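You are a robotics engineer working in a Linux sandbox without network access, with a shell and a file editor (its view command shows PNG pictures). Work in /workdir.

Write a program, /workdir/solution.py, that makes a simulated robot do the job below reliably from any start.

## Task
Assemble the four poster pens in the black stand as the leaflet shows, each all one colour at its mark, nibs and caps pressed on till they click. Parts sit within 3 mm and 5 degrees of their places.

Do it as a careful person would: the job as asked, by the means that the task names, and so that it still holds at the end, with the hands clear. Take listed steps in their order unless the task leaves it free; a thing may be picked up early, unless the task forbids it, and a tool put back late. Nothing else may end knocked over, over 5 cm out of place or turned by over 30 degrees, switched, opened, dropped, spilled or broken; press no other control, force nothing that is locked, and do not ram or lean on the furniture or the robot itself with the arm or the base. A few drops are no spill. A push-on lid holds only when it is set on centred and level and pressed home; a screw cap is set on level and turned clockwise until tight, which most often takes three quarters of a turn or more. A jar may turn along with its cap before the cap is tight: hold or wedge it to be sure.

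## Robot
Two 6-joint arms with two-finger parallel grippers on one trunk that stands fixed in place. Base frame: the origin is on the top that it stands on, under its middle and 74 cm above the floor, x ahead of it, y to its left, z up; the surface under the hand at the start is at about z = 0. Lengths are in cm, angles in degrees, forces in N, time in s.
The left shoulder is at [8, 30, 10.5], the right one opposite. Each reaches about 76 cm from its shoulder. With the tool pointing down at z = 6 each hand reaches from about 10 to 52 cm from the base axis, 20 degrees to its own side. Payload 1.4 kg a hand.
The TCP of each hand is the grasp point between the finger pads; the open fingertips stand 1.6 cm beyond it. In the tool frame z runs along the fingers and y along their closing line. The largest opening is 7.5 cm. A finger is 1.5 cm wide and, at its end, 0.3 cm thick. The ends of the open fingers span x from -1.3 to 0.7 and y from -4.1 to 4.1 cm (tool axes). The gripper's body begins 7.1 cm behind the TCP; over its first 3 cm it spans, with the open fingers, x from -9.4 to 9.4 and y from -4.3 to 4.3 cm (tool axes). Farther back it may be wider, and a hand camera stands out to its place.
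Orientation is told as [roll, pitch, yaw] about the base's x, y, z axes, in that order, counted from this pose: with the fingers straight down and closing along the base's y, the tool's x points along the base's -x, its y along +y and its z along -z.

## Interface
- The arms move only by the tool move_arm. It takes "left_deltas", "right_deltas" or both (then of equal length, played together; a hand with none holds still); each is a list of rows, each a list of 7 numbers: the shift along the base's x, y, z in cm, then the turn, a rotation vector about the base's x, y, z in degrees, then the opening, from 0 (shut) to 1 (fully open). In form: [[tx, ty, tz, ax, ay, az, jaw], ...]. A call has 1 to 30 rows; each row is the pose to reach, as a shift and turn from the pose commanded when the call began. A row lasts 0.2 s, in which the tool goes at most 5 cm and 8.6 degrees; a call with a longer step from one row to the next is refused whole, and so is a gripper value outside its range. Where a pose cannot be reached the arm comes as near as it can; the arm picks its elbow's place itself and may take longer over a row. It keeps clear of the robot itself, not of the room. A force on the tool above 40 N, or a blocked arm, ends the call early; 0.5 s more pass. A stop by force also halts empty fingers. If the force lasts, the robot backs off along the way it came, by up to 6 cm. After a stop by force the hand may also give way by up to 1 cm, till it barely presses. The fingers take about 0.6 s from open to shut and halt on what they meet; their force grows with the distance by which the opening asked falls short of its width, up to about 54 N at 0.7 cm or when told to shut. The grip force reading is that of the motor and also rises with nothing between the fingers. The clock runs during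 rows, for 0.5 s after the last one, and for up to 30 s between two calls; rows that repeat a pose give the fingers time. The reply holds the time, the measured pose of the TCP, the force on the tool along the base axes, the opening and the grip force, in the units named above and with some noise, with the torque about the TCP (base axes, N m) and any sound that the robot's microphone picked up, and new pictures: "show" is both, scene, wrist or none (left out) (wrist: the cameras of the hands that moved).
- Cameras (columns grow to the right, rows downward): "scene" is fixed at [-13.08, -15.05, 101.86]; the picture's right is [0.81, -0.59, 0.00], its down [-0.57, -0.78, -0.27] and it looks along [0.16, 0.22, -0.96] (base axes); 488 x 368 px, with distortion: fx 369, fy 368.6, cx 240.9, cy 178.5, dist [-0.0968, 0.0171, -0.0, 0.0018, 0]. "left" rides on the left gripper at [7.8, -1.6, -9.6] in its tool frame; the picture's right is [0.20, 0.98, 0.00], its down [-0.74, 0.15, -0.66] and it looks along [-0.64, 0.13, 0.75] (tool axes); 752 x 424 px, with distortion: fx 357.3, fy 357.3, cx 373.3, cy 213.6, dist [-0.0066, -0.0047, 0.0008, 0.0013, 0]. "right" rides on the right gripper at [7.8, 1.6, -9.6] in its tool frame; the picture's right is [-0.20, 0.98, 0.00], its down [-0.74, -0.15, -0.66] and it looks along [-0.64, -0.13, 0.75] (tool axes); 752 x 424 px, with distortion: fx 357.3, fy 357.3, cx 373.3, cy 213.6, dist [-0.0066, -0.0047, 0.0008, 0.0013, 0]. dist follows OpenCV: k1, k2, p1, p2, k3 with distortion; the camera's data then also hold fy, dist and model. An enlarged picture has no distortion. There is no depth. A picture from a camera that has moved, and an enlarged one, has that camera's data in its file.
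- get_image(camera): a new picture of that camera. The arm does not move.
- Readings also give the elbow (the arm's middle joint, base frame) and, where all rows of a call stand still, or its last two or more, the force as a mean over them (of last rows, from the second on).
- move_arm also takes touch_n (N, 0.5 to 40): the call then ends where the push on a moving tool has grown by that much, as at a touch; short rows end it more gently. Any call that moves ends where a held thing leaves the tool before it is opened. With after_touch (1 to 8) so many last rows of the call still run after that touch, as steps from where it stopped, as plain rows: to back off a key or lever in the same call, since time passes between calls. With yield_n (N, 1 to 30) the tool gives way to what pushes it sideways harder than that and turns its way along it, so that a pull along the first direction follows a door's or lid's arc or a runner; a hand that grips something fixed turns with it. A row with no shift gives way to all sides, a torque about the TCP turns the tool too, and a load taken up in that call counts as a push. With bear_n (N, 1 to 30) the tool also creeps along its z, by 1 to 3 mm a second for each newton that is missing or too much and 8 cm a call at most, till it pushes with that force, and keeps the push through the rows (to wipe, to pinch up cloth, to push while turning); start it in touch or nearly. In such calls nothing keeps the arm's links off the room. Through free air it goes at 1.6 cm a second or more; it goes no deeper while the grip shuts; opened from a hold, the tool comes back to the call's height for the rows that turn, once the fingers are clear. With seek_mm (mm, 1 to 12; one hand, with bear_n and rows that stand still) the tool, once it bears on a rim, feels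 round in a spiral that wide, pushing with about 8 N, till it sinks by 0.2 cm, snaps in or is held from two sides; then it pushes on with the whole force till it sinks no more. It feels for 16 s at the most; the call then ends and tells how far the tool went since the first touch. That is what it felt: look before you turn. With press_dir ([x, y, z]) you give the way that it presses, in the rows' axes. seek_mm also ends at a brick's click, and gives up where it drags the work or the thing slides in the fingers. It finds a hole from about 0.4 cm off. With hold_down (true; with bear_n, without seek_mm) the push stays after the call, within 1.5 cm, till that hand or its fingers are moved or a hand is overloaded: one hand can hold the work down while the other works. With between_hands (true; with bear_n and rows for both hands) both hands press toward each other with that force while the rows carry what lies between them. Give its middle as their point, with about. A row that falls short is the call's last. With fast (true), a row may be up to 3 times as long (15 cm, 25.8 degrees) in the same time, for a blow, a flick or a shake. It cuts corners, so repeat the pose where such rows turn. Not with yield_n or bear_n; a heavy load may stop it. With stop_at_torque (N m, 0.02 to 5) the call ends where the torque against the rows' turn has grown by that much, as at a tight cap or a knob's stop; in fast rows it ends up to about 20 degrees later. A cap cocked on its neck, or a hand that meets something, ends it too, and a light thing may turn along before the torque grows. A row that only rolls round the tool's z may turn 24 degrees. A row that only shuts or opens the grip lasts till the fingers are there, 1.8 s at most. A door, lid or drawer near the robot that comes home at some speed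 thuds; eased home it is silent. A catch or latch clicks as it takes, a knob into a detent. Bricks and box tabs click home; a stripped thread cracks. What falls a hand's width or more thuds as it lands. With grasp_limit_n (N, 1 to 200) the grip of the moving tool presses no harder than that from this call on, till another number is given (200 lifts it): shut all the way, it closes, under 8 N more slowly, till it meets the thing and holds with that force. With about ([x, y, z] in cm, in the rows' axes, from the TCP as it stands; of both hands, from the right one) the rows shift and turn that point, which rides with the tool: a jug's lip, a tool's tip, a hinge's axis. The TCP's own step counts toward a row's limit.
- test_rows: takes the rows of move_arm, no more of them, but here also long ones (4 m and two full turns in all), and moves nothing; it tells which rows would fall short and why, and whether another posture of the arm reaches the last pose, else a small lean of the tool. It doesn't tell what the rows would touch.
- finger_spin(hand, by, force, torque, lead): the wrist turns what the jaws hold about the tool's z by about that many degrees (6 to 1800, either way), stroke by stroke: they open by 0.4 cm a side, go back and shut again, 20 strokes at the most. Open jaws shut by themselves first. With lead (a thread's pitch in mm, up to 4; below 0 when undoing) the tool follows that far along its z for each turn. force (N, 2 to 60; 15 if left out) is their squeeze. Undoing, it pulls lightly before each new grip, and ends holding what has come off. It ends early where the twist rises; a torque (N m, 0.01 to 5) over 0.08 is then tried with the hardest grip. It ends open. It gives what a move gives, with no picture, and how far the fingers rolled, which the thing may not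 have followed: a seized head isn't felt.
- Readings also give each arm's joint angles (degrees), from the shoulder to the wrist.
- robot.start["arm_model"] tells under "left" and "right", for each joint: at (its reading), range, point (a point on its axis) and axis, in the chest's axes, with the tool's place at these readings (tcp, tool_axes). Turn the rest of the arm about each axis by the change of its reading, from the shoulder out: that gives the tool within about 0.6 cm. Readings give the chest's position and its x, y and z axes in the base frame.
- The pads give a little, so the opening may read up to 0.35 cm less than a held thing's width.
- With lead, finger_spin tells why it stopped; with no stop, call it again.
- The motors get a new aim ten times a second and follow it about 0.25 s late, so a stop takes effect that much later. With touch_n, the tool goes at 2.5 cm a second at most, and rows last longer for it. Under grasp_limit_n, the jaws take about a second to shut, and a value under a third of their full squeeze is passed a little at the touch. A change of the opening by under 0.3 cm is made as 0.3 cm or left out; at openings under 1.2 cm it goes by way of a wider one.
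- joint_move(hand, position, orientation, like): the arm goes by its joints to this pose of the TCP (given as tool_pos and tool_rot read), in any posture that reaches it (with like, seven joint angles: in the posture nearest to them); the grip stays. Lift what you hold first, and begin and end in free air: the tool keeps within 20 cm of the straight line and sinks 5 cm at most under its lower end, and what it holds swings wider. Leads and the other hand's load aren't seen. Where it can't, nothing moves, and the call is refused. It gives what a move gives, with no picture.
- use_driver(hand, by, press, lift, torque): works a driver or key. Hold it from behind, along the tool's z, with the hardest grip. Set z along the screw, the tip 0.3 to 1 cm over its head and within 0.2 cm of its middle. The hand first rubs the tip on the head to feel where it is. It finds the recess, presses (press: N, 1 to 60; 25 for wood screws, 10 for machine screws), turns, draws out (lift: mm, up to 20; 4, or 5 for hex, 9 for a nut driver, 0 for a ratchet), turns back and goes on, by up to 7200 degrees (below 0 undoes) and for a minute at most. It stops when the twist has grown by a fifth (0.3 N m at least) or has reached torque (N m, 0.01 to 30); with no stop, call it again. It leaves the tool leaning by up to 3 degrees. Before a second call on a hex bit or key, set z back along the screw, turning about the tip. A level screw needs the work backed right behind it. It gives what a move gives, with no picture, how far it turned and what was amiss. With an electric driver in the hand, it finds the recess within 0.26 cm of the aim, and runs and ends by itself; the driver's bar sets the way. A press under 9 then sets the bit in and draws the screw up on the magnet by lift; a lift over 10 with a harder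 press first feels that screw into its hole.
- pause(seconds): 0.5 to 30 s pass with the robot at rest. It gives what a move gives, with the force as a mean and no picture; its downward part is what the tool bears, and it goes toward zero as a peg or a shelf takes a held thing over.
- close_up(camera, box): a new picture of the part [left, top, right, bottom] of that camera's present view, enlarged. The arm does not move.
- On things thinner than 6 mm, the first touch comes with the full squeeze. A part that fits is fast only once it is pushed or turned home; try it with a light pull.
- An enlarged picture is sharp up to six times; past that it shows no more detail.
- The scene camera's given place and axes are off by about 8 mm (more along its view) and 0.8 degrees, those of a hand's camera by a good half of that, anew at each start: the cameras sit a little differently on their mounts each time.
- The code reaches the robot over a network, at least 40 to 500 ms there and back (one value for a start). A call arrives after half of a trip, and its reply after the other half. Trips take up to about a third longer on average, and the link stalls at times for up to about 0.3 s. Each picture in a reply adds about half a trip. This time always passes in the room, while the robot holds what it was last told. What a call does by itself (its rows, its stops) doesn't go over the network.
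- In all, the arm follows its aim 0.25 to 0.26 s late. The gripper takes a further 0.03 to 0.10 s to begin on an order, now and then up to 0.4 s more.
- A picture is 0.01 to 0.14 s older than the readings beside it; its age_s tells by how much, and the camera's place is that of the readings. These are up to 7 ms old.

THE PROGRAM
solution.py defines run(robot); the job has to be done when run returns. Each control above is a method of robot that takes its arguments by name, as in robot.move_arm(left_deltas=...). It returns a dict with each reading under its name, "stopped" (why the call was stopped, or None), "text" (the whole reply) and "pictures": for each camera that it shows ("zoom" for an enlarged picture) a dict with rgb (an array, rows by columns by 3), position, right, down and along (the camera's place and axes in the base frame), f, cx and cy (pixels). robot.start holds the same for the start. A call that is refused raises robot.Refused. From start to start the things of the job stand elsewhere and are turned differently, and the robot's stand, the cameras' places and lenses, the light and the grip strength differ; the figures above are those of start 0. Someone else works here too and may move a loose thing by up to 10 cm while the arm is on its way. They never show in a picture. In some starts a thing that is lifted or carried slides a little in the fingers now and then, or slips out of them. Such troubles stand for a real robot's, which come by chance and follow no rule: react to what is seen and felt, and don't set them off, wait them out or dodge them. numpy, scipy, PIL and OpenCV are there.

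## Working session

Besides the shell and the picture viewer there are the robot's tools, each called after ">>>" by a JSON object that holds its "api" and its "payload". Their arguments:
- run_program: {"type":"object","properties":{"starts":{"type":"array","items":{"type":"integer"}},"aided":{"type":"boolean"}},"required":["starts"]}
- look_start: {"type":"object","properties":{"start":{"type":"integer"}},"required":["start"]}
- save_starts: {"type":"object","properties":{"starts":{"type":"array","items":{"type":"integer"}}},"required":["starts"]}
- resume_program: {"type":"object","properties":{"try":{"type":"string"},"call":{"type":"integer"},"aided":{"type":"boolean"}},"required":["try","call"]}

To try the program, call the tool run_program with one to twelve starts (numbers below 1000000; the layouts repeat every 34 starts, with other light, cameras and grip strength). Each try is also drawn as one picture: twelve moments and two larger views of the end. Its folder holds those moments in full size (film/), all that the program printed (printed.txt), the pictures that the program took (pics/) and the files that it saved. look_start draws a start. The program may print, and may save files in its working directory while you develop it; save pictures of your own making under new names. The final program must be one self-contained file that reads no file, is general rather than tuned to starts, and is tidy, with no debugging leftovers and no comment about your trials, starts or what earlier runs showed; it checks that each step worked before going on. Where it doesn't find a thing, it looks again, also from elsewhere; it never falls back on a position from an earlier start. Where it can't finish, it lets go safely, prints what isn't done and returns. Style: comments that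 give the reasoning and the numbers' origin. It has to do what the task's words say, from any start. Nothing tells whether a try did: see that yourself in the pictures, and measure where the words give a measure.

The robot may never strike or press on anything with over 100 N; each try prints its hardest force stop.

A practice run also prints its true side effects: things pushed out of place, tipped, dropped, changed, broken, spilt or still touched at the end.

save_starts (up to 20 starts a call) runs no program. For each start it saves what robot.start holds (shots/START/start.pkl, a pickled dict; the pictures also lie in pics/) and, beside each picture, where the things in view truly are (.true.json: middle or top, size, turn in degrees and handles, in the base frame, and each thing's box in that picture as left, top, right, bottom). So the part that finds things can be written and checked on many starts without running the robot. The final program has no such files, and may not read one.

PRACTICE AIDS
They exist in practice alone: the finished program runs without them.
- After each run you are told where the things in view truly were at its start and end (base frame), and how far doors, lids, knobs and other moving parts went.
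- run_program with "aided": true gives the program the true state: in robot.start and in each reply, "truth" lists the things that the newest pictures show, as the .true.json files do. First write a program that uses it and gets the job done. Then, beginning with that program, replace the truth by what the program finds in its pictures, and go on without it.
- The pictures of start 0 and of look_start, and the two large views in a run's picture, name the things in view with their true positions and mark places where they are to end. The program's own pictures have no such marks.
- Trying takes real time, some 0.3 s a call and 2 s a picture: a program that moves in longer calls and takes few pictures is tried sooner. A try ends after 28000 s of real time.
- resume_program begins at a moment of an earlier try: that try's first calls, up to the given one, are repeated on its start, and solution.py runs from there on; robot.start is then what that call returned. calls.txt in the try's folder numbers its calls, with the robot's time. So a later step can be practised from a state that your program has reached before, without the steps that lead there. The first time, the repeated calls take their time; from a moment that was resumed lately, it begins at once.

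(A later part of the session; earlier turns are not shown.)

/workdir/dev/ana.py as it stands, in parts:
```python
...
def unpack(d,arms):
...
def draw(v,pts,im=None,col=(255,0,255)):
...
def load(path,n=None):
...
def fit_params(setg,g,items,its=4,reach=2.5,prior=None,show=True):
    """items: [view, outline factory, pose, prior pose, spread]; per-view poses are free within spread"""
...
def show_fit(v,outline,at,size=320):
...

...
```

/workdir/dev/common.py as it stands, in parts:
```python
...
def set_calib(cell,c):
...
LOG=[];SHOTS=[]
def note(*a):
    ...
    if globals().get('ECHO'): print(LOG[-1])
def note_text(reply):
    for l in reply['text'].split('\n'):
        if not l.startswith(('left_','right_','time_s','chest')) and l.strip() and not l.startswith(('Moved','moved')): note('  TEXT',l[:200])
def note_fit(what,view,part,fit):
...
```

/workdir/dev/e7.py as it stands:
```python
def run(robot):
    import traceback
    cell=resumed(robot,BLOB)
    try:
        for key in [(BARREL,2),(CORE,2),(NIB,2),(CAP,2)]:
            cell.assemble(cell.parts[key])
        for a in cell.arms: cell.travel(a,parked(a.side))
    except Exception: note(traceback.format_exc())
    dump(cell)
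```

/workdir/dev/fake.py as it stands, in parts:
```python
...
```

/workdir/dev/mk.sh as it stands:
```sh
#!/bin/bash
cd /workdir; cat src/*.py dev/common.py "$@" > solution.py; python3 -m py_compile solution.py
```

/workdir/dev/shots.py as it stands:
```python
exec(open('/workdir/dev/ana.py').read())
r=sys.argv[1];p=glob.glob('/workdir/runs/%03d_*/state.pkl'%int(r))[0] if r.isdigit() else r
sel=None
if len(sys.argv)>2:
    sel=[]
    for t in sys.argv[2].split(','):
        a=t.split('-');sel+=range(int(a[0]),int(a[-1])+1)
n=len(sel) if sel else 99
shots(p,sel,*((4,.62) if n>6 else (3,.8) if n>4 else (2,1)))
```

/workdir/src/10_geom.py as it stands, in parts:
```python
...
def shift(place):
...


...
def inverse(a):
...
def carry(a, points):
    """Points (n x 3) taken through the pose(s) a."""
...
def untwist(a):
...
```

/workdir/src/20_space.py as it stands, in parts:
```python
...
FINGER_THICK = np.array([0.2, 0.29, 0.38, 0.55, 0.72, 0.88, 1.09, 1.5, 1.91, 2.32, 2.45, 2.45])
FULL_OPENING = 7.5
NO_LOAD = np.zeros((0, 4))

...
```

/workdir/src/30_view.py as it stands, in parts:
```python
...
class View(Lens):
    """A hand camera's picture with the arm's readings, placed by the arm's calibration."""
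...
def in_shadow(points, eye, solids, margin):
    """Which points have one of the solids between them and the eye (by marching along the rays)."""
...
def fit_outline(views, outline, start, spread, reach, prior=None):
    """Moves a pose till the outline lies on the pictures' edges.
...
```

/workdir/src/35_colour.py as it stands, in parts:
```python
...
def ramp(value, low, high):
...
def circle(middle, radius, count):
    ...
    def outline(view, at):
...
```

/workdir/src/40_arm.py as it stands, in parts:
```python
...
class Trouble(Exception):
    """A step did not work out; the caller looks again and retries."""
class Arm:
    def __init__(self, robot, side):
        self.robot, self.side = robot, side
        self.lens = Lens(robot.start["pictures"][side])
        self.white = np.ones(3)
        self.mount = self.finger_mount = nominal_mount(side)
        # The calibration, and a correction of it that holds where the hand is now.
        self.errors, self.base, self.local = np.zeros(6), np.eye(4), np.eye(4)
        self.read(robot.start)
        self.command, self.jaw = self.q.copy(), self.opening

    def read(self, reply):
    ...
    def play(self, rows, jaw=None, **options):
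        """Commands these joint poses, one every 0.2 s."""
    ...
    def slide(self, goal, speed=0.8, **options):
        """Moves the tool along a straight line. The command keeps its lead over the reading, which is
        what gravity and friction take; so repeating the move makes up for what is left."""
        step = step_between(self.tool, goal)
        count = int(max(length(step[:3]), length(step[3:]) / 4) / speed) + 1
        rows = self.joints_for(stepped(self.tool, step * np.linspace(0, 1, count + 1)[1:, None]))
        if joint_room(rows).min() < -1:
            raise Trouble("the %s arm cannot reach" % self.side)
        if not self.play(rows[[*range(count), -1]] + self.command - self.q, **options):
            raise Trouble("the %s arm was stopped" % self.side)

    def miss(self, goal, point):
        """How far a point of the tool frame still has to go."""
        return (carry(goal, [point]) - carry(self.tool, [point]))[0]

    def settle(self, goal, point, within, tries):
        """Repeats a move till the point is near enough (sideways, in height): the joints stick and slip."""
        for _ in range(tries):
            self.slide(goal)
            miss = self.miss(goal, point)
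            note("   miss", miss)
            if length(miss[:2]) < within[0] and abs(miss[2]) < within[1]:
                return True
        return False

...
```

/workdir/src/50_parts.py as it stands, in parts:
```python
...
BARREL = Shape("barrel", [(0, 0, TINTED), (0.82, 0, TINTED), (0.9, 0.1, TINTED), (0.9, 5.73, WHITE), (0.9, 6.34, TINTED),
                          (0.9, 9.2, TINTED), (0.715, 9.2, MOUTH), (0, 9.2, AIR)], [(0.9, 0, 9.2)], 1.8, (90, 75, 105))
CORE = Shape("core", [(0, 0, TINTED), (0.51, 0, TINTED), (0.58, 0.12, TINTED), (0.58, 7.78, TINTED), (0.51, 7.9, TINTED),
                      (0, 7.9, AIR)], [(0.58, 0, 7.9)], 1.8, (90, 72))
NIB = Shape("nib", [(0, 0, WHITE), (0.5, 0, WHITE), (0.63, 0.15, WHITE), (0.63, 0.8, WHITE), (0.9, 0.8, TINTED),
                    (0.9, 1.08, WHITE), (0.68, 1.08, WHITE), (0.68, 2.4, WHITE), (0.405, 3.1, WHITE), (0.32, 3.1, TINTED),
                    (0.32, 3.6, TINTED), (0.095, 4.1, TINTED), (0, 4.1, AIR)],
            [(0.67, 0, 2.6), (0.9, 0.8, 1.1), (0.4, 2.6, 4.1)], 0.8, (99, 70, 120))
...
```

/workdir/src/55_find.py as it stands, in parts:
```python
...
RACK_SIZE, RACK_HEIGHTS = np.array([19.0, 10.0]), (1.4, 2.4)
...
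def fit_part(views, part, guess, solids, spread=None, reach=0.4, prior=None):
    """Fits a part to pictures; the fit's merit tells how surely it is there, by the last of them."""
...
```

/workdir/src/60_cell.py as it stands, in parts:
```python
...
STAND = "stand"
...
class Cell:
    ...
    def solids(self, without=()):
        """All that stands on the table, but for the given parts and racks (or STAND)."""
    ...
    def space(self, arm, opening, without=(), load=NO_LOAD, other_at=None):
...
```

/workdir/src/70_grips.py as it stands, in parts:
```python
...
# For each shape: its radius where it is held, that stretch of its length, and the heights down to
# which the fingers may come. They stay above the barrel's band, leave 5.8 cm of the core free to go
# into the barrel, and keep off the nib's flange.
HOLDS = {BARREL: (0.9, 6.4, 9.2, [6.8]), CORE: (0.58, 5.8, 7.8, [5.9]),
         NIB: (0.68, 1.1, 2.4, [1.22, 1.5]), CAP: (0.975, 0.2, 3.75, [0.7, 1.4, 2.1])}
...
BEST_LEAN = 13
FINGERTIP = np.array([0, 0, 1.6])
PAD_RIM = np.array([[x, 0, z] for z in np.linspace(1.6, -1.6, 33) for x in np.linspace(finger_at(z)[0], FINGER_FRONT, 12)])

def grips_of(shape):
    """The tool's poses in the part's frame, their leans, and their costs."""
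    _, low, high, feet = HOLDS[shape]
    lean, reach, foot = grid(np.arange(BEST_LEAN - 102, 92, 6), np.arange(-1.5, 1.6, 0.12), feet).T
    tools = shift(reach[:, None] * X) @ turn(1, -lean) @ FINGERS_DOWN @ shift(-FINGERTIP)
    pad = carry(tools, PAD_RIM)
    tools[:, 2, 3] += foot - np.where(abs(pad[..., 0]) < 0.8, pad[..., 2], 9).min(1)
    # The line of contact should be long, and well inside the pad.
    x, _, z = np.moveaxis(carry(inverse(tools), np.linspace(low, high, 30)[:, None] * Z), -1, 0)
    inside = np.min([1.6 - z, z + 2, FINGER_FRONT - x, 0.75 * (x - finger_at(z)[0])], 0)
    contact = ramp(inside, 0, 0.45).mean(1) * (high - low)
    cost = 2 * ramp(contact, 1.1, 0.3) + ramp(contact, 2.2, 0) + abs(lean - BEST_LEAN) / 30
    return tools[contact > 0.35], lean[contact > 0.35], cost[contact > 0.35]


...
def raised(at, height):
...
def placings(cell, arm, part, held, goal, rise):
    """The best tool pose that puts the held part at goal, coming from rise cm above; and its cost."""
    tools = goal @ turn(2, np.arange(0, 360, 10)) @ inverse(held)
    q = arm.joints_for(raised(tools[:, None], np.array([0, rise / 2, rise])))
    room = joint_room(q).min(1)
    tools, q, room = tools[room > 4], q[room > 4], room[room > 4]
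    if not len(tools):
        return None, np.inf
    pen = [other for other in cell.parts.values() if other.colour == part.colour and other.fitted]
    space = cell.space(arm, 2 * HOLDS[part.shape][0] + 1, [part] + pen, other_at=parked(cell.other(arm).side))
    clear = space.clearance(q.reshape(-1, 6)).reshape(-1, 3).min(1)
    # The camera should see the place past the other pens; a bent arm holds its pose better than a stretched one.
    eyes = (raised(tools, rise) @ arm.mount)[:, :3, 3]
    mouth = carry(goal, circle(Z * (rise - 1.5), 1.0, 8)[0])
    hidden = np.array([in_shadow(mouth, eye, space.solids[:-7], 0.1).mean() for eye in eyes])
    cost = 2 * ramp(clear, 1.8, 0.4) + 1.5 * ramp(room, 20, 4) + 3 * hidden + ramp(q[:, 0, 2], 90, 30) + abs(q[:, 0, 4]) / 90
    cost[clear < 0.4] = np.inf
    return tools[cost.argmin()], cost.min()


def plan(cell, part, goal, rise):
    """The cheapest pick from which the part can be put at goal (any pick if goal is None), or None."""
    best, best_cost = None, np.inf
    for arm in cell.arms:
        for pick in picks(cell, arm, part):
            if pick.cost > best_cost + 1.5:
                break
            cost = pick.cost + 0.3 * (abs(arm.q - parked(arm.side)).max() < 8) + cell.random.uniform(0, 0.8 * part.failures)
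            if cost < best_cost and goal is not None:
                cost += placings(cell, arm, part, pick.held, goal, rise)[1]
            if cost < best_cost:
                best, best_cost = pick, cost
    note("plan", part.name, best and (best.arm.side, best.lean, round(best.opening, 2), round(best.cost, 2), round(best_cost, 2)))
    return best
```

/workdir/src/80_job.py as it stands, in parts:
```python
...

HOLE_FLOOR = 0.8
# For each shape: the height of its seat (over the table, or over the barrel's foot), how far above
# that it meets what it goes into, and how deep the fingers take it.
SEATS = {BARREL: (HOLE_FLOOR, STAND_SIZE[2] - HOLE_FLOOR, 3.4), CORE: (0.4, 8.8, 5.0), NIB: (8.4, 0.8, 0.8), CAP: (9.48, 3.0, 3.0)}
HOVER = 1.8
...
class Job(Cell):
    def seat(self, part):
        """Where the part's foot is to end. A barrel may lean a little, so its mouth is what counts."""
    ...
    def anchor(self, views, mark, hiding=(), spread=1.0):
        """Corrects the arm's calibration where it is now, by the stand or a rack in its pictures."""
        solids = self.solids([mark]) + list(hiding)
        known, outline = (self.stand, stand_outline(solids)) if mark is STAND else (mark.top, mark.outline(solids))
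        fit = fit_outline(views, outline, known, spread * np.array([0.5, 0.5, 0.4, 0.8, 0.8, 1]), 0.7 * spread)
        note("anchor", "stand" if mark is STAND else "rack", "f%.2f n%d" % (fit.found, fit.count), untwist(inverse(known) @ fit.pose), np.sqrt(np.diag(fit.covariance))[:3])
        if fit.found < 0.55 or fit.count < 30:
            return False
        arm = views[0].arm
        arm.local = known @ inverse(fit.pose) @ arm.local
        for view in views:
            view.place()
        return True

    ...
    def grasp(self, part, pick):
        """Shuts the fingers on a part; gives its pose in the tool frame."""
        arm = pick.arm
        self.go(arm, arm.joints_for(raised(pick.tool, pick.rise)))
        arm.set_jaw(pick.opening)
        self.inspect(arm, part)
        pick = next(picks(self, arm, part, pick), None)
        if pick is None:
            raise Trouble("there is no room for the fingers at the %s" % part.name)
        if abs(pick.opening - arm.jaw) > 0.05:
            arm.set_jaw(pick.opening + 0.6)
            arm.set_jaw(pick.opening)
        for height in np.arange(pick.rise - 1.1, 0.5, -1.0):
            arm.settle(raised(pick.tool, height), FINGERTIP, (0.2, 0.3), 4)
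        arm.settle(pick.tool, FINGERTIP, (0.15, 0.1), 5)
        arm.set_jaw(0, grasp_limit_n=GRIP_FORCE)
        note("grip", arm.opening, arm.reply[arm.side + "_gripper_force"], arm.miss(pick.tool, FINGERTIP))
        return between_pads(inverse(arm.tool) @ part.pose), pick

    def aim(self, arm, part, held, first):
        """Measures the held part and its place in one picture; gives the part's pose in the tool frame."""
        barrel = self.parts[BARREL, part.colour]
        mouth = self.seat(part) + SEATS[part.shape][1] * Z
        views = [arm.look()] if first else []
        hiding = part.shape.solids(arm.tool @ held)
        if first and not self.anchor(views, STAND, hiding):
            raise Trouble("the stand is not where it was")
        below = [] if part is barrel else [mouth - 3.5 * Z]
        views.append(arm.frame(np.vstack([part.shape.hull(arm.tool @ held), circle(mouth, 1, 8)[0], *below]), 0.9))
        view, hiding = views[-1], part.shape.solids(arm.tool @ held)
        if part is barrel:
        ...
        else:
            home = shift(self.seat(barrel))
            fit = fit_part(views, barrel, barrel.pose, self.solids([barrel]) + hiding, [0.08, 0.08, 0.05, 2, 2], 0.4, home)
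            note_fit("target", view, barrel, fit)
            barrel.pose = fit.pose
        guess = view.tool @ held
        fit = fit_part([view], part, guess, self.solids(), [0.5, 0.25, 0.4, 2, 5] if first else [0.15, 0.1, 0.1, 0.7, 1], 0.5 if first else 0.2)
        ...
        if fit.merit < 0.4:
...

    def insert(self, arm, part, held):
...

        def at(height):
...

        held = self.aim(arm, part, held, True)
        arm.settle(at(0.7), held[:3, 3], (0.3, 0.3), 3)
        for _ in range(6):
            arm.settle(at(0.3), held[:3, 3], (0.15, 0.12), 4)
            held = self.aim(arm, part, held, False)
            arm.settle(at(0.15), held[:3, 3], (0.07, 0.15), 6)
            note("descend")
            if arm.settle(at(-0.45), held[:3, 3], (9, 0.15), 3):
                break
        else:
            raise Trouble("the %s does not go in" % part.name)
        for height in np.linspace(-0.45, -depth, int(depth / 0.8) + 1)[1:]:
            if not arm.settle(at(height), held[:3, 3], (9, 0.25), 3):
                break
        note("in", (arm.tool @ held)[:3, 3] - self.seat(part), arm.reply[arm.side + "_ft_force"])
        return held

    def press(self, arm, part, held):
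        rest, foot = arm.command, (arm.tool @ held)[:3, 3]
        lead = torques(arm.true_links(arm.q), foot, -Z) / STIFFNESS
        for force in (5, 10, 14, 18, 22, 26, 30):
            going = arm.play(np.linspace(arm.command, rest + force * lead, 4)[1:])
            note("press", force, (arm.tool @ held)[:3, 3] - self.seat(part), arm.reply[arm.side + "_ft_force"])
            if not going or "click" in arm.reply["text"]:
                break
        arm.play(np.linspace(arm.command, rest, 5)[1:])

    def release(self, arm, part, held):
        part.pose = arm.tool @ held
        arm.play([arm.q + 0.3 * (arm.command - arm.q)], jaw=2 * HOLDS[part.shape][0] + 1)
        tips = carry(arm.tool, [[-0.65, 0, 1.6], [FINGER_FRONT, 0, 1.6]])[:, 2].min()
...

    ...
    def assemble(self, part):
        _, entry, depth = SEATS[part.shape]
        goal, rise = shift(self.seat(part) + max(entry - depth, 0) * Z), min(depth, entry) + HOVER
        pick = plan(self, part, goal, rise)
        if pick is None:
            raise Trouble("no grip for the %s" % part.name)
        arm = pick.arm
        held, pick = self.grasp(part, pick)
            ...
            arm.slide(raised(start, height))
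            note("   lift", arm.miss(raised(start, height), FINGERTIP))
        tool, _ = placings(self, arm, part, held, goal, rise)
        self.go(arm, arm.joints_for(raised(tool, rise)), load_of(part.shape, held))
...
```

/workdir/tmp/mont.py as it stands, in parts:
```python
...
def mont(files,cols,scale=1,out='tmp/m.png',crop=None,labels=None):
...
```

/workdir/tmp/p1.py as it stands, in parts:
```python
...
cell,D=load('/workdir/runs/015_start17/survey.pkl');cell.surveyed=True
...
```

View /workdir/tmp/a.png

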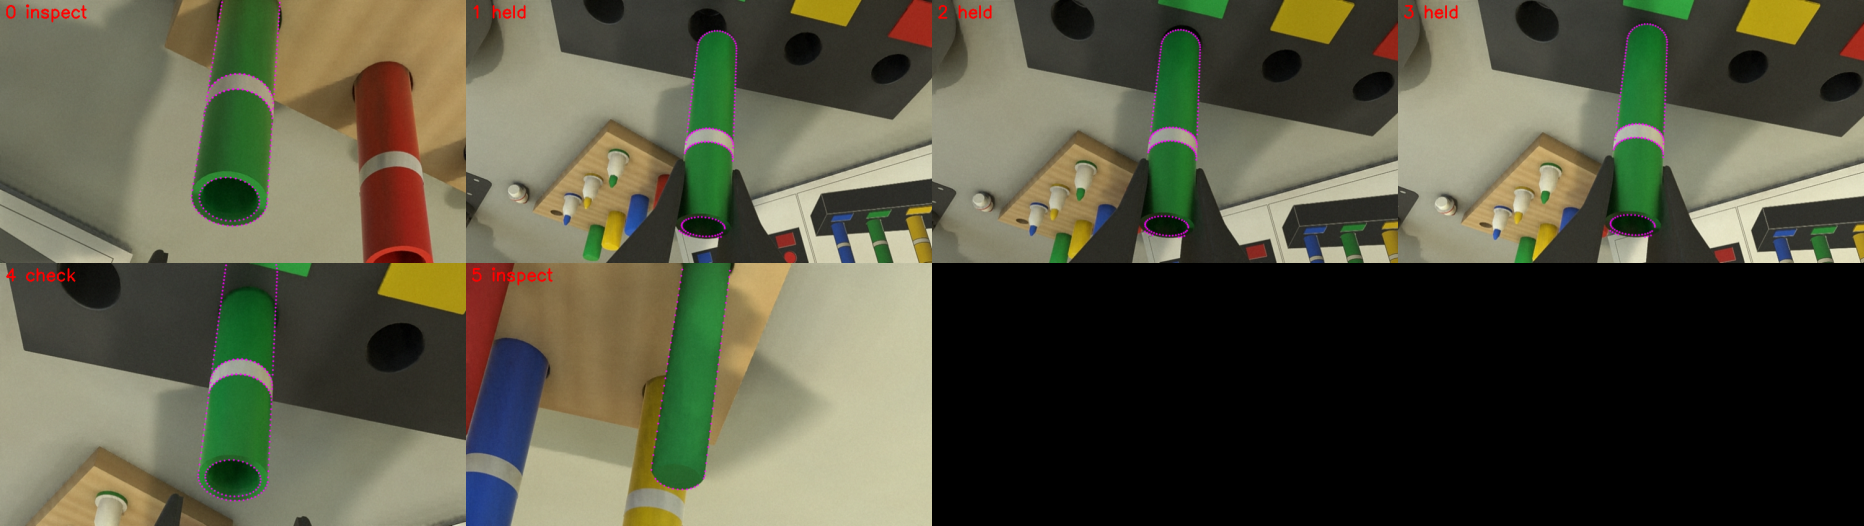

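```bash
cd /workdir && python3 - <<'E'
s=open('dev/common.py').read()
s=s.replace("('left_','right_','time_s','chest')","('left_','right_','time_s','chest','left joints','right joints')")
s=s.replace("def note_text(","""def note_miss(m,tag=''):
    t='%s(%d %d %d)'%(tag,*np.round(m*100))
    if LOG and LOG[-1].startswith('   miss'): LOG[-1]+=' '+t
    else: LOG.append('   miss '+t)
def note_text(""")
open('dev/common.py','w').write(s)
s=open('src/40_arm.py').read()
s=s.replace('''            note("   miss", miss)
''','')
s=s.replace('''            raise Trouble("the %s arm was stopped" % self.side)
''','''            raise Trouble("the %s arm was stopped" % self.side)
        note_miss(self.miss(goal, self.point))
        return self.miss(goal, self.point)
''')
s=s.replace('''    def settle(self, goal, point, within, tries):
        """Repeats a move till the point is near enough (sideways, in height): the joints stick and slip."""
        for _ in range(tries):
            self.slide(goal)
            miss = self.miss(goal, point)
''','''    def settle(self, goal, within, tries):
        """Repeats a move till it ends near enough (sideways, in height): the joints stick and slip."""
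        for _ in range(tries):
            miss = self.slide(goal)
''')
s=s.replace('''        self.read(robot.start)
''','''        self.point = FINGERTIP  # of the tool frame: the one whose place matters
        self.read(robot.start)
''')
open('src/40_arm.py','w').write(s)
s=open('src/20_space.py').read()
s=s.replace("FULL_OPENING = 7.5\n","FINGERTIP, FULL_OPENING = np.array([0, 0, 1.6]), 7.5\n")
open('src/20_space.py','w').write(s)
s=open('src/70_grips.py').read()
s=s.replace("FINGERTIP = np.array([0, 0, 1.6])\n","")
s=s.replace('''# which the fingers may come. They stay above the barrel's band, leave 5.8 cm of the core free to go
# into the barrel, and keep off the nib's flange.
HOLDS = {BARREL: (0.9, 6.4, 9.2, [6.8]), CORE: (0.58, 5.8, 7.8, [5.9]),''','''# which the fingers may come. They leave free what goes into a hole, and keep off the nib's flange.
HOLDS = {BARREL: (0.9, 3.2, 9.2, [6.8, 5.2, 3.6]), CORE: (0.58, 2.8, 7.8, [5.6, 4.2, 2.8]),''')
s=s.replace('''    return tools[contact > 0.35], lean[contact > 0.35], cost[contact > 0.35]
''','''    # The camera has to see the part's foot and what is below it: its picture ends 10 degrees off the
    # tool's z. The top of a long part must stay out of the gripper's body.
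    x, _, z = np.moveaxis(carry(inverse(tools), [-1.5 * Z, shape.length * Z]), -1, 0)
    sight = np.degrees(np.arctan2(7.8 - x[:, 0], 9.6 + z[:, 0]))
    cost += ramp(sight, 19, 13) + (shape.length > 5) * 0.4 * (feet[0] - foot)
    good = (contact > 0.35) & (sight > 13) & (z[:, 1] > -4.5)
    return tools[good], lean[good], cost[good]
''')
s=s.replace("np.linspace(low, high, 30)","np.linspace(low, high, 60)")
s=s.replace("in_shadow(mouth, eye, space.solids[:-7], 0.1)","in_shadow(mouth, eye, others, 0.1)").replace("    mouth = carry(goal, circle(Z * (rise - 1.5), 1.0, 8)[0])","    mouth, others = carry(goal, circle(Z * (rise - 1.5), 1.0, 8)[0]), cell.solids([part] + pen)")
s=s.replace("best and (best.arm.side, best.lean, round(best.opening, 2), round(best.cost, 2), round(best_cost, 2)))","best and '%s lean %d open %.2f cost %.2f %.2f' % (best.arm.side, best.lean, best.opening, best.cost, best_cost), best and best.held[:3, 3])")
open('src/70_grips.py','w').write(s)
s=open('src/80_job.py').read()
s=s.replace("HOLE_FLOOR = 0.8","HOLE_FLOOR = 1.0")
s=s.replace("STAND_SIZE[2] - HOLE_FLOOR, 3.4)","STAND_SIZE[2] - HOLE_FLOOR, 2.6)")
s=s.replace("fit.count < 30","fit.count < 15")
s=s.replace("FINGERTIP, (","(")
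s=s.replace('''        if first and not self.anchor(views, STAND, hiding):
            raise Trouble("the stand is not where it was")
''','''        anchored = first and self.anchor(views, STAND, hiding)
''')
s=s.replace('''            home = shift(self.seat(barrel))
            fit = fit_part(views, barrel, barrel.pose, self.solids([barrel]) + hiding, [0.08, 0.08, 0.05, 2, 2], 0.4, home)
            note_fit("target", view, barrel, fit)
            barrel.pose = fit.pose
''','''            spread = [0.08, 0.08, 0.05, 1, 1] if anchored else [0.4, 0.4, 0.15, 1, 1] if first else [0.1, 0.1, 0.03, 0.3, 0.3]
            fit = fit_part(views, barrel, barrel.pose, self.solids([barrel]) + hiding, spread, 0.5 if first else 0.2)
            note_fit("target", view, barrel, fit)
            note("   moved", untwist(inverse(barrel.pose) @ fit.pose))
            barrel.pose = fit.pose
''')
a=s.index("        held = self.aim(arm, part, held, True)");b=s.index("        note(\"in\"")
s=s[:a]+'''        held = self.aim(arm, part, held, True)
        arm.point = held[:3, 3]
        arm.settle(at(0.9), (0.3, 0.3), 3)
        above = arm.command
        for attempt in range(12):
            # Going steadily down keeps the joints' friction on one side, and the errors small.
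            for height in (0.6, 0.35):
                arm.slide(at(height))
            if attempt % 3 == 0:
                held = self.aim(arm, part, held, False)
                arm.point = held[:3, 3]
            arm.slide(at(0.1))
            arm.slide(at(-0.2))
            if arm.settle(at(-0.5), (9, 0.2), 2):
                break
            note("blocked")
            arm.play(np.linspace(arm.command, above, 4)[1:])
            arm.slide(at(1.0))
            above = arm.command
        else:
            raise Trouble("the %s does not go in" % part.name)
        depth = min(depth, -0.3 + carry(inverse(held), PAD_RIM)[:, 2].min()) if part.shape is CORE else depth
        for height in np.linspace(-0.5, -depth, int(depth / 0.8) + 1)[1:]:
            if not arm.settle(at(height), (9, 0.25), 2):
                break
'''+s[b:]
s=s.replace("        part.pose = arm.tool @ held\n","        part.pose, arm.point = arm.tool @ held, FINGERTIP\n")
s=s.replace('''            note("   lift", arm.miss(raised(start, height), FINGERTIP))
''','')
s=s.replace('''        goal, rise = shift(self.seat(part) + max(entry - depth, 0) * Z), min(depth, entry) + HOVER
        pick = plan(self, part, goal, rise)
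''','''        goal, rise = shift(self.seat(part) + max(entry - depth, 0) * Z), min(depth, entry) + HOVER
        if part.shape is CORE:
            goal, rise = raised(goal, 2.5), rise - 2.5
        pick = plan(self, part, goal, rise)
''')
open('src/80_job.py','w').write(s)
E
python3 tmp/p1.py | grep plan; dev/mk.sh tmp/blob17.py dev/e7.py
```

```text
plan red barrel left lean 13 open 3.10 cost 0.37 0.98 [1.02 0.   8.4 ]
plan yellow barrel left lean 13 open 3.10 cost 0.24 0.95 [1.02 0.   8.4 ]
plan green barrel left lean 13 open 3.10 cost 0.40 1.11 [ 1.02 -0.    8.4 ]
plan blue barrel left lean 13 open 3.10 cost 0.24 0.90 [1.02 0.   8.4 ]
plan red core left lean 25 open 2.46 cost 1.43 1.87 [ 1.46 -0.    5.73]
plan yellow core left lean 13 open 2.46 cost 0.77 2.49 [1.11 0.   7.23]
plan green core left lean 25 open 2.46 cost 0.96 1.68 [1.2  0.   5.74]
plan blue core left lean 13 open 2.46 cost 0.65 2.34 [1.11 0.   7.23]
plan red nib right lean 85 open 2.36 cost 7.69 8.90 [1.83 0.   1.58]
plan yellow nib left lean 19 open 2.66 cost 1.45 1.82 [0.74 0.   2.84]
plan green nib left lean 19 open 2.66 cost 1.45 1.84 [0.74 0.   2.84]
plan blue nib left lean 19 open 2.66 cost 1.45 1.77 [0.74 0.   2.84]
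plan red cap left lean 25 open 3.25 cost 0.40 0.83 [-0.02  0.    2.55]
plan yellow cap left lean 31 open 3.25 cost 0.60 0.93 [0.23 0.   2.57]
plan green cap left lean 31 open 3.25 cost 0.60 0.95 [0.23 0.   2.57]
plan blue cap right lean 25 open 3.25 cost 0.40 0.85 [-0.02  0.    2.55]
```

>>> {"api": "resume_program", "payload": {"try": "015_start17", "call": 102}}

```text
start 17: the program ran to its end; ended at 350 s after 80 calls; force stops 0; side effects: pen nib green is still touched; picture: runs/017_start17/film.png
truly, at the start (base frame, cm): iron pen stand middle [15.5, 12.7, 1.9], turned -150.0 degrees; red pen barrel middle [21.6, 33.0, 5.2], turned -90.0 degrees; red ink core middle [16.4, 38.0, 4.6], turned -90.0 degrees; yellow pen barrel middle [21.6, 43.0, 5.2], turned -90.0 degrees; yellow ink core middle [16.4, 28.0, 4.6], turned -90.0 degrees; green pen barrel middle [21.6, 28.0, 5.2], turned -90.0 degrees; blue pen barrel middle [21.6, 38.0, 5.2], turned -90.0 degrees; blue ink core middle [16.4, 33.0, 4.6], turned -90.0 degrees; red pen nib middle [12.3, -19.6, 0.7], turned -138.0 degrees; red pen cap middle [21.6, -4.0, 3.4], turned -90.0 degrees; yellow pen nib middle [16.4, -9.0, 2.7], turned -90.0 degrees; yellow pen cap middle [21.6, -14.0, 3.4], turned -90.0 degrees; green pen nib middle [16.4, -4.0, 2.7], turned -90.0 degrees; green pen cap middle [21.6, -19.0, 3.4], turned -90.0 degrees; blue pen nib middle [16.4, -14.0, 2.7], turned -90.0 degrees; blue pen cap middle [21.6, -9.0, 3.4], turned -90.0 degrees
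truly, at the end (base frame, cm): iron pen stand middle [15.5, 12.7, 1.9], turned -150.0 degrees; red pen barrel middle [21.6, 33.0, 5.2], turned -90.0 degrees; red ink core middle [16.4, 38.0, 4.6], turned -90.0 degrees; yellow pen barrel middle [21.6, 43.0, 5.2], turned -90.0 degrees; yellow ink core middle [16.4, 28.0, 4.6], turned -90.0 degrees; green pen barrel middle [13.5, 11.1, 5.6], turned -166.0 degrees; green ink core middle [13.5, 11.1, 5.3], turned -151.0 degrees; blue pen barrel middle [21.6, 38.0, 5.2], turned -90.0 degrees; blue ink core middle [16.4, 33.0, 4.6], turned -90.0 degrees; red pen nib middle [12.3, -19.6, 0.7], turned -138.0 degrees; red pen cap middle [21.6, -4.0, 3.4], turned -90.0 degrees; yellow pen nib middle [16.4, -9.0, 2.7], turned -90.0 degrees; yellow pen cap middle [21.6, -14.0, 3.4], turned -90.0 degrees; green pen nib middle [14.2, 11.2, 13.6], turned -160.0 degrees; green pen cap middle [21.6, -19.0, 3.4], turned -90.0 degrees; blue pen nib middle [16.4, -14.0, 2.7], turned -90.0 degrees
```

```bash
cd /workdir && cat runs/017_start17/log.txt | cut -c1-220; python3 dev/shots.py 17
```

```text
plan green barrel left lean 13 open 3.10 cost 0.40 1.18 [ 1.02 -0.    8.4 ]
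anchor rack f0.58 n43 [-0.05 -0.23 -0.04 -0.24  0.49 -0.87] [0.04 0.07 0.11]
inspect #0 green barrel m0.76 f0.85 n204 [22.76 28.47  0.77] tilt 0.6
   rested [22.86 28.51  0.61]
   miss (20 -11 -4) (7 -1 -1) (-2 6 5) (-9 6 -6) (0 -2 9)
grip 1.71 26.3 [-0.   -0.01  0.09]
   miss (3 4 32) (-7 -2 -5) (3 1 3)
anchor stand f1.00 n257 [ 0.09  0.09 -0.02  0.12 -0.14 -0.02] [0.01 0.02 0.02]
anchor stand f1.00 n436 [-0.01  0.01  0.    0.07 -0.   -0.  ] [0.01 0.01 0.01]
held #1 green barrel m0.77 f0.82 n193 [13.83 11.82  5.75] tilt 0.6
   moved in hand [-0.17  0.06  0.15 -0.21  0.82  0.  ] [0.02 0.01 0.03 0.11 0.2 ] off [-0.52  0.4   4.75]
   miss (6 -14 6) (-1 -6 10) (0 7 -5)
anchor stand f0.99 n167 [ 0.02 -0.01 -0.01  0.01 -0.05  0.06] [0.01 0.02 0.01]
held #2 green barrel m0.80 f0.83 n193 [14.37 11.37  4.12] tilt 0.1
   moved in hand [-0.01  0.01  0.01  0.06 -0.04 -0.  ] [0.02 0.01 0.03 0.1  0.18] off [ 0.02 -0.05  3.12]
   miss (-3 9 -5) (-4 -6 7) (2 -1 -11) (4 2 3) (4 -2 -3) (-3 0 3)
in [0.03 0.   0.07] [-0.2, -0.8, -0.3]
   miss (4 -8 18) (4 -9 -2)
anchor stand f0.98 n246 [-0.05 -0.03  0.02 -0.1   0.02  0.1 ] [0.01 0.02 0.02]
check #3 green barrel m0.94 f0.96 n367 [14.37 11.34  1.08] tilt 0.3
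   off [ 0.02 -0.08  0.08]
plan green core left lean 25 open 2.46 cost 0.96 1.37 [1.2  0.   5.74]
anchor rack f1.00 n47 [-0.41 -0.2   0.08  0.15  0.6   0.3 ] [0.04 0.13 0.09]
inspect #4 green core m0.98 f1.00 n78 [17.35 43.43  0.72] tilt 0.4
   rested [17.46 43.44  0.6 ]
   miss (-3 11 -14) (2 8 -2) (-2 -9 2) (2 -10 2) (-2 6 -5)
grip 1.06 27.7 [-0.1   0.1  -0.02]
   miss (9 -6 15) (8 -15 13) (9 8 0)
anchor stand f1.00 n66 [ 0.09  0.01 -0.01 -0.01 -0.12  0.05] [0.09 0.13 0.16]
target #5 green barrel m0.94 f0.97 n249 [14.39 11.34  1.05] tilt 0.3
   moved [ 0.02 -0.   -0.03 -0.01 -0.04 -0.  ]
held #5 green core m0.66 f0.96 n53 [14.63 12.01 12.11] tilt 0.6
   moved in hand [-0.19  0.08  0.1   0.09  0.5  -0.  ] [0.05 0.01 0.07 0.54 2.64] off [ 0.27  0.63 10.66]
   miss (5 1 -20) (12 -7 15) (8 5 -4)
target #6 green barrel m0.96 f0.99 n147 [14.41 11.36  1.05] tilt 0.3
   moved [ 0.03  0.02 -0.   -0.01  0.    0.  ]
held #6 green core m0.61 f0.94 n53 [14.27 11.33 10.64] tilt 0.0
   moved in hand [-0.    0.    0.    0.07  0.01 -0.  ] [0.05 0.01 0.04 0.4  0.93] off [-0.11 -0.07  9.2 ]
   miss (6 -4 -3) (-4 -7 6) (-8 -2 -1) (0 -6 8) (7 4 -7) (5 3 6) (2 -1 -6)
in [-0.02  0.01  5.25] [-0.7, -1.1, 0.0]
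   miss (-6 -13 -6) (7 0 2)
anchor stand f1.00 n67 [-0.06 -0.03  0.04 -0.04 -0.08  0.11] [0.09 0.12 0.16]
check #7 green barrel m0.88 f0.90 n259 [14.46 11.34  1.05] tilt 0.5
   off [ 0.11 -0.08  0.05]
plan green nib left lean 19 open 2.66 cost 1.45 1.67 [0.74 0.   2.84]
anchor rack f0.98 n47 [-0.05  0.1  -0.45 -0.48 -0.19 -0.02] [0.08 0.1  0.13]
inspect #8 green nib m0.73 f0.84 n164 [16.92 -3.89  1.24] tilt 0.2
   rested [16.79 -3.95  1.4 ]
   miss (-9 -6 -18) (-2 -7 -4) (4 4 -2) (1 5 -4)
grip 1.25 26.5 [0.03 0.   0.05]
   miss (1 -15 68) (-6 0 9) (7 4 -7)
anchor stand f0.99 n137 [ 0.03  0.06 -0.03  0.05 -0.2   0.22] [0.02 0.03 0.03]
target #9 green barrel m0.95 f0.97 n345 [14.37 11.34  1.06] tilt 0.2
   moved [-0.08 -0.    0.01  0.13  0.23  0.  ]
held #9 green nib m0.34 f0.80 n123 [14.96 11.58 11.66] tilt 1.6
   moved in hand [ 0.18  0.06 -0.14  0.11 -1.15 -0.  ] [0.04 0.01 0.05 0.29 0.78] off [0.6  0.21 2.2 ]
Traceback (most recent call last):
  File "solution.py", line 1840, in run
    cell.assemble(cell.parts[key])
    ~~~~~~~~~~~~~^^^^^^^^^^^^^^^^^
  File "solution.py", line 1793, in assemble
    held = self.insert(arm, part, held)
  File "solution.py", line 1720, in insert
    held = self.aim(arm, part, held, True)
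  File "solution.py", line 1711, in aim
    raise Trouble("the %s is not in the hand as it was" % part.name)
<run_path>.Trouble: the green nib is not in the hand as it was
```

View /workdir/tmp/a.png

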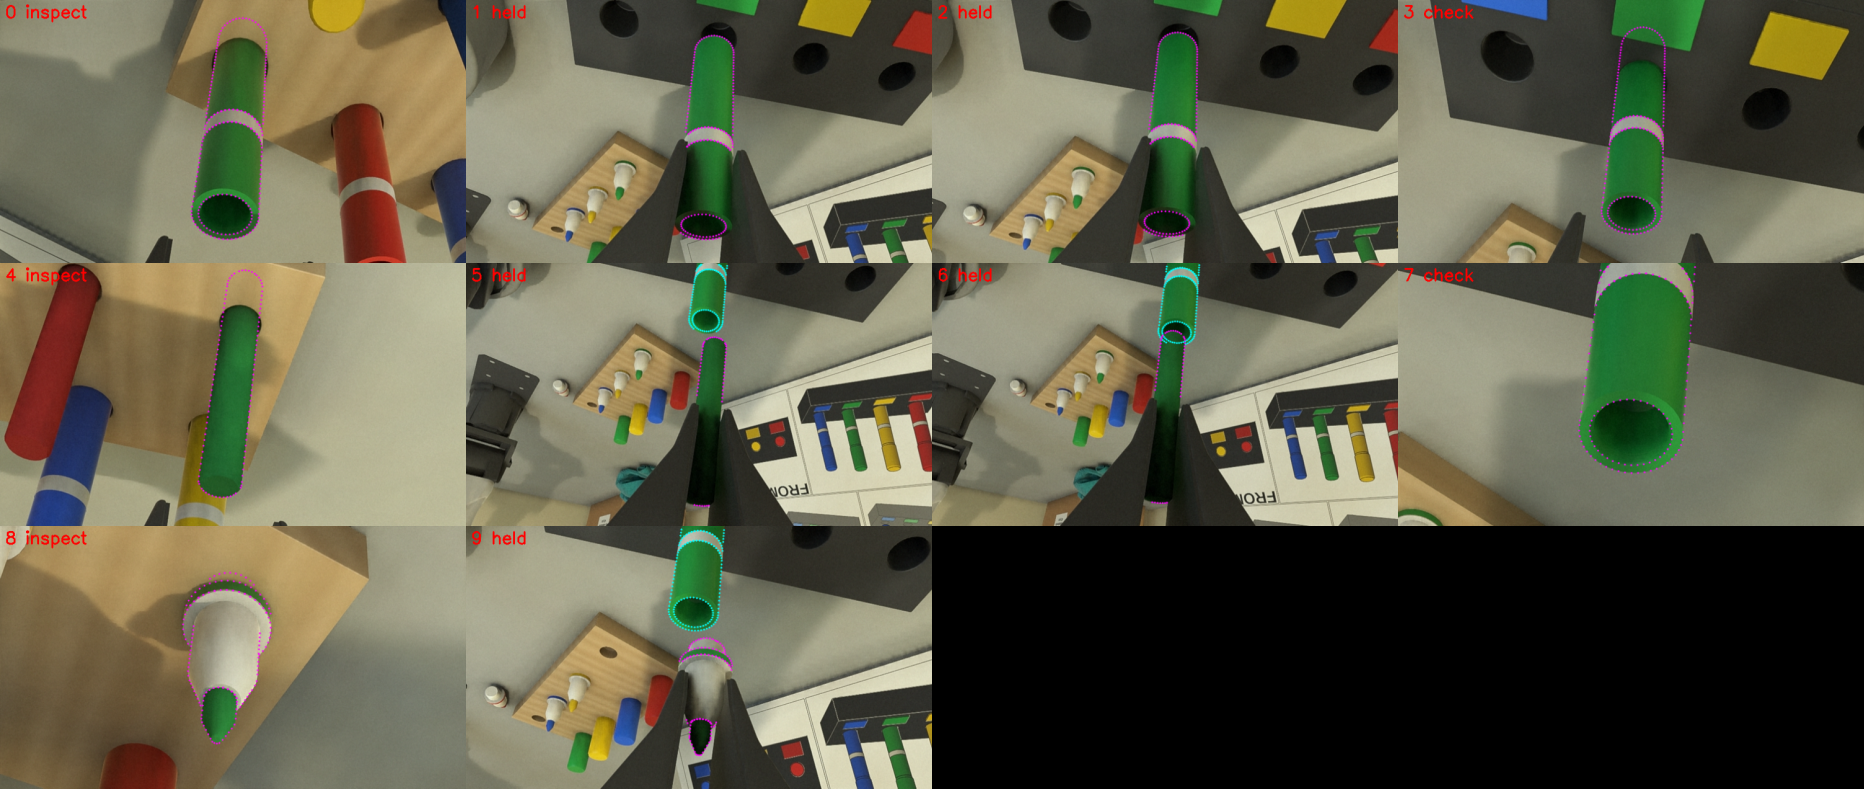

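```bash
cd /workdir && ls runs/017_start17/pics | grep png | tail -8 | tr '\n' ' '; cat > tmp/v6.py <<'E'
exec(open('/workdir/dev/ana.py').read())
cell,D=load('/workdir/runs/017_start17/state.pkl');arms={a.side:a for a in cell.arms}
files=sorted(glob.glob('/workdir/runs/017_start17/pics/*left.png'));out=[]
cell.parts[NIB,2].pose=shift([17.3,-3.55,.6])
for k,f,r in ((8,files[-2],1),(0,files[-8],0)):
    d=D['shots'][k][0];a=arms['left'];a.q=d['q'];a.opening=d['opening'];j=json.load(open(f[:-4]+'.json'));j['rgb']=cv2.imread(f)[...,::-1].copy();a.white=d['white'];v=View(j,a)
    rack=cell.racks[r];o=rack.outline(cell.solids([rack]));fit=fit_outline([v],o,rack.top,[.5,.5,.4,.8,.8,1],.7)
    print(untwist(inverse(rack.top)@fit.pose),fit.found)
    im=draw(v,carry(rack.top,o(v,rack.top)[0]),None,(255,0,0));out.append(draw(v,carry(fit.pose,o(v,fit.pose)[0]),im))
mont(out,2,1.3,out='/workdir/tmp/a.png')
E
python3 tmp/v6.py
```

```text
182_zoom.png 186_zoom.png 197_left.png 198_zoom.png 202_left.png 203_zoom.png 213_left.png 214_zoom.png [-0.05  0.1  -0.45 -0.48 -0.19 -0.02] 0.9787234042553191
[-0.05 -0.22 -0.02 -0.21  0.47 -0.81] 0.5294117647058824
```

View /workdir/tmp/a.png

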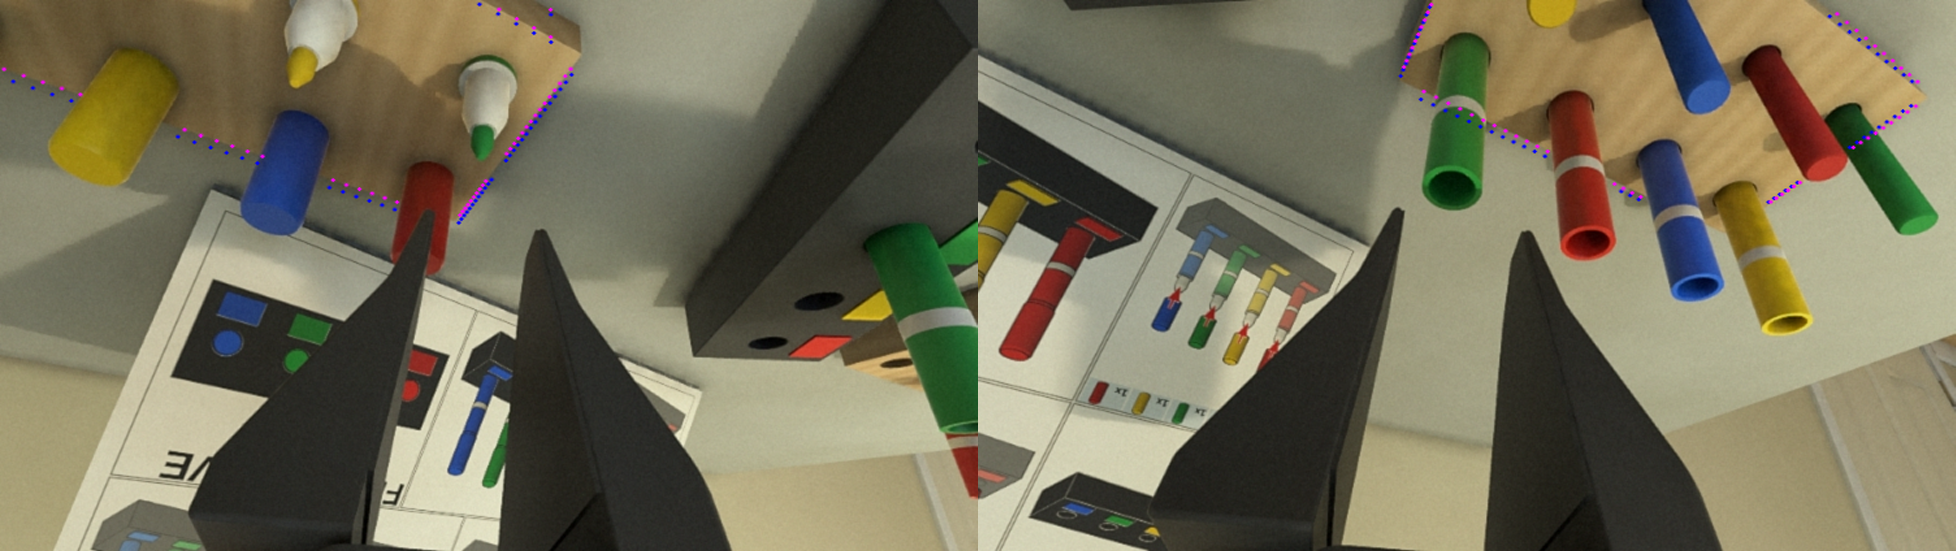

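```bash
cd /workdir && grep -h -o '{"name": "[a-z ]*rack[^}]*}' shots/*/pics/*.true.json | cut -c1-150 | sort | uniq | awk 'NR%9==1' | head; cat > tmp/v7.py <<'E'
exec(open('/workdir/dev/ana.py').read())
cell,D=load('/workdir/runs/015_start17/survey.pkl');arms={a.side:a for a in cell.arms}
set_calib(cell,pickle.load(open('/workdir/tmp/c17.pkl','rb'))['calib'])
Zs=[unpack(d,arms) for d in D['zooms']];out=[]
for rack in cell.racks:
    def setg(g): RACK_SIZE[:]=g[:2];rack.height=g[2]
    items=[];sol=cell.solids([rack]);h=rack.height
    for v in cell.views:
        f=fit_outline([v],rack.outline(sol),rack.top,[.5,.5,.15,.5,.5,1],.7)
        if f.found>.7 and f.count>50: items.append([v,lambda:rack.outline(sol),f.pose,rack.top,[.5,.5,.1,.3,.3,1]])
    fit_params(setg,[19,10,h],items,5,prior=[.5,.5,.3]);setg([19,10,h])
    print([(i[2][2,3]-h).round(2) for i in items])
    for i in items[:3]: out.append(show_fit(i[0],i[1](),i[2],640))
mont(out,3,out='/workdir/tmp/a.png')
E
python3 tmp/v7.py
```

```text
{"name": "barrel rack", "centre": [19.0, 35.5, 1.2], "size": [19.0, 9.5, 2.4], "yaw": -90.0, "tilt": 0, "foot_top_z": [0.0, 2.4], "box": [112, 211, 18
{"name": "barrel rack", "centre": [19.0, 35.5, 1.2], "size": [19.0, 9.5, 2.4], "yaw": -90.0, "tilt": 0, "foot_top_z": [0.0, 2.4], "box": [571, -6, 721
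{"name": "barrel rack", "centre": [19.0, 35.5, 1.2], "size": [19.0, 9.5, 2.4], "yaw": -90.0, "tilt": 0, "foot_top_z": [0.0, 2.4]}
{"name": "barrel rack", "centre": [19.2, 35.9, 1.2], "size": [19.0, 9.5, 2.4], "yaw": -88.0, "tilt": 0, "foot_top_z": [0.0, 2.4], "box": [136, 217, 19
{"name": "barrel rack", "centre": [19.4, 35.7, 1.2], "size": [19.0, 9.5, 2.4], "yaw": -87.0, "tilt": 0, "foot_top_z": [0.0, 2.4], "box": [150, 167, 20
12 [19.105, 9.909, 2.456] +- [0.053, 0.032, 0.032] res 0.17 found 0.86
[np.float64(0.01), np.float64(0.03), np.float64(0.02), np.float64(0.02), np.float64(0.02), np.float64(-0.01), np.float64(0.01), np.float64(-0.08), np.float64(0.01), np.float64(0.02), np.float64(0.04), np.float64(0.01)]
11 [18.995, 9.811, 1.44] +- [0.036, 0.085, 0.029] res 0.14 found 0.82
[np.float64(-0.0), np.float64(-0.0), np.float64(-0.03), np.float64(0.03), np.float64(-0.01), np.float64(-0.0), np.float64(0.04), np.float64(-0.01), np.float64(0.03), np.float64(0.02), np.float64(-0.08)]
```

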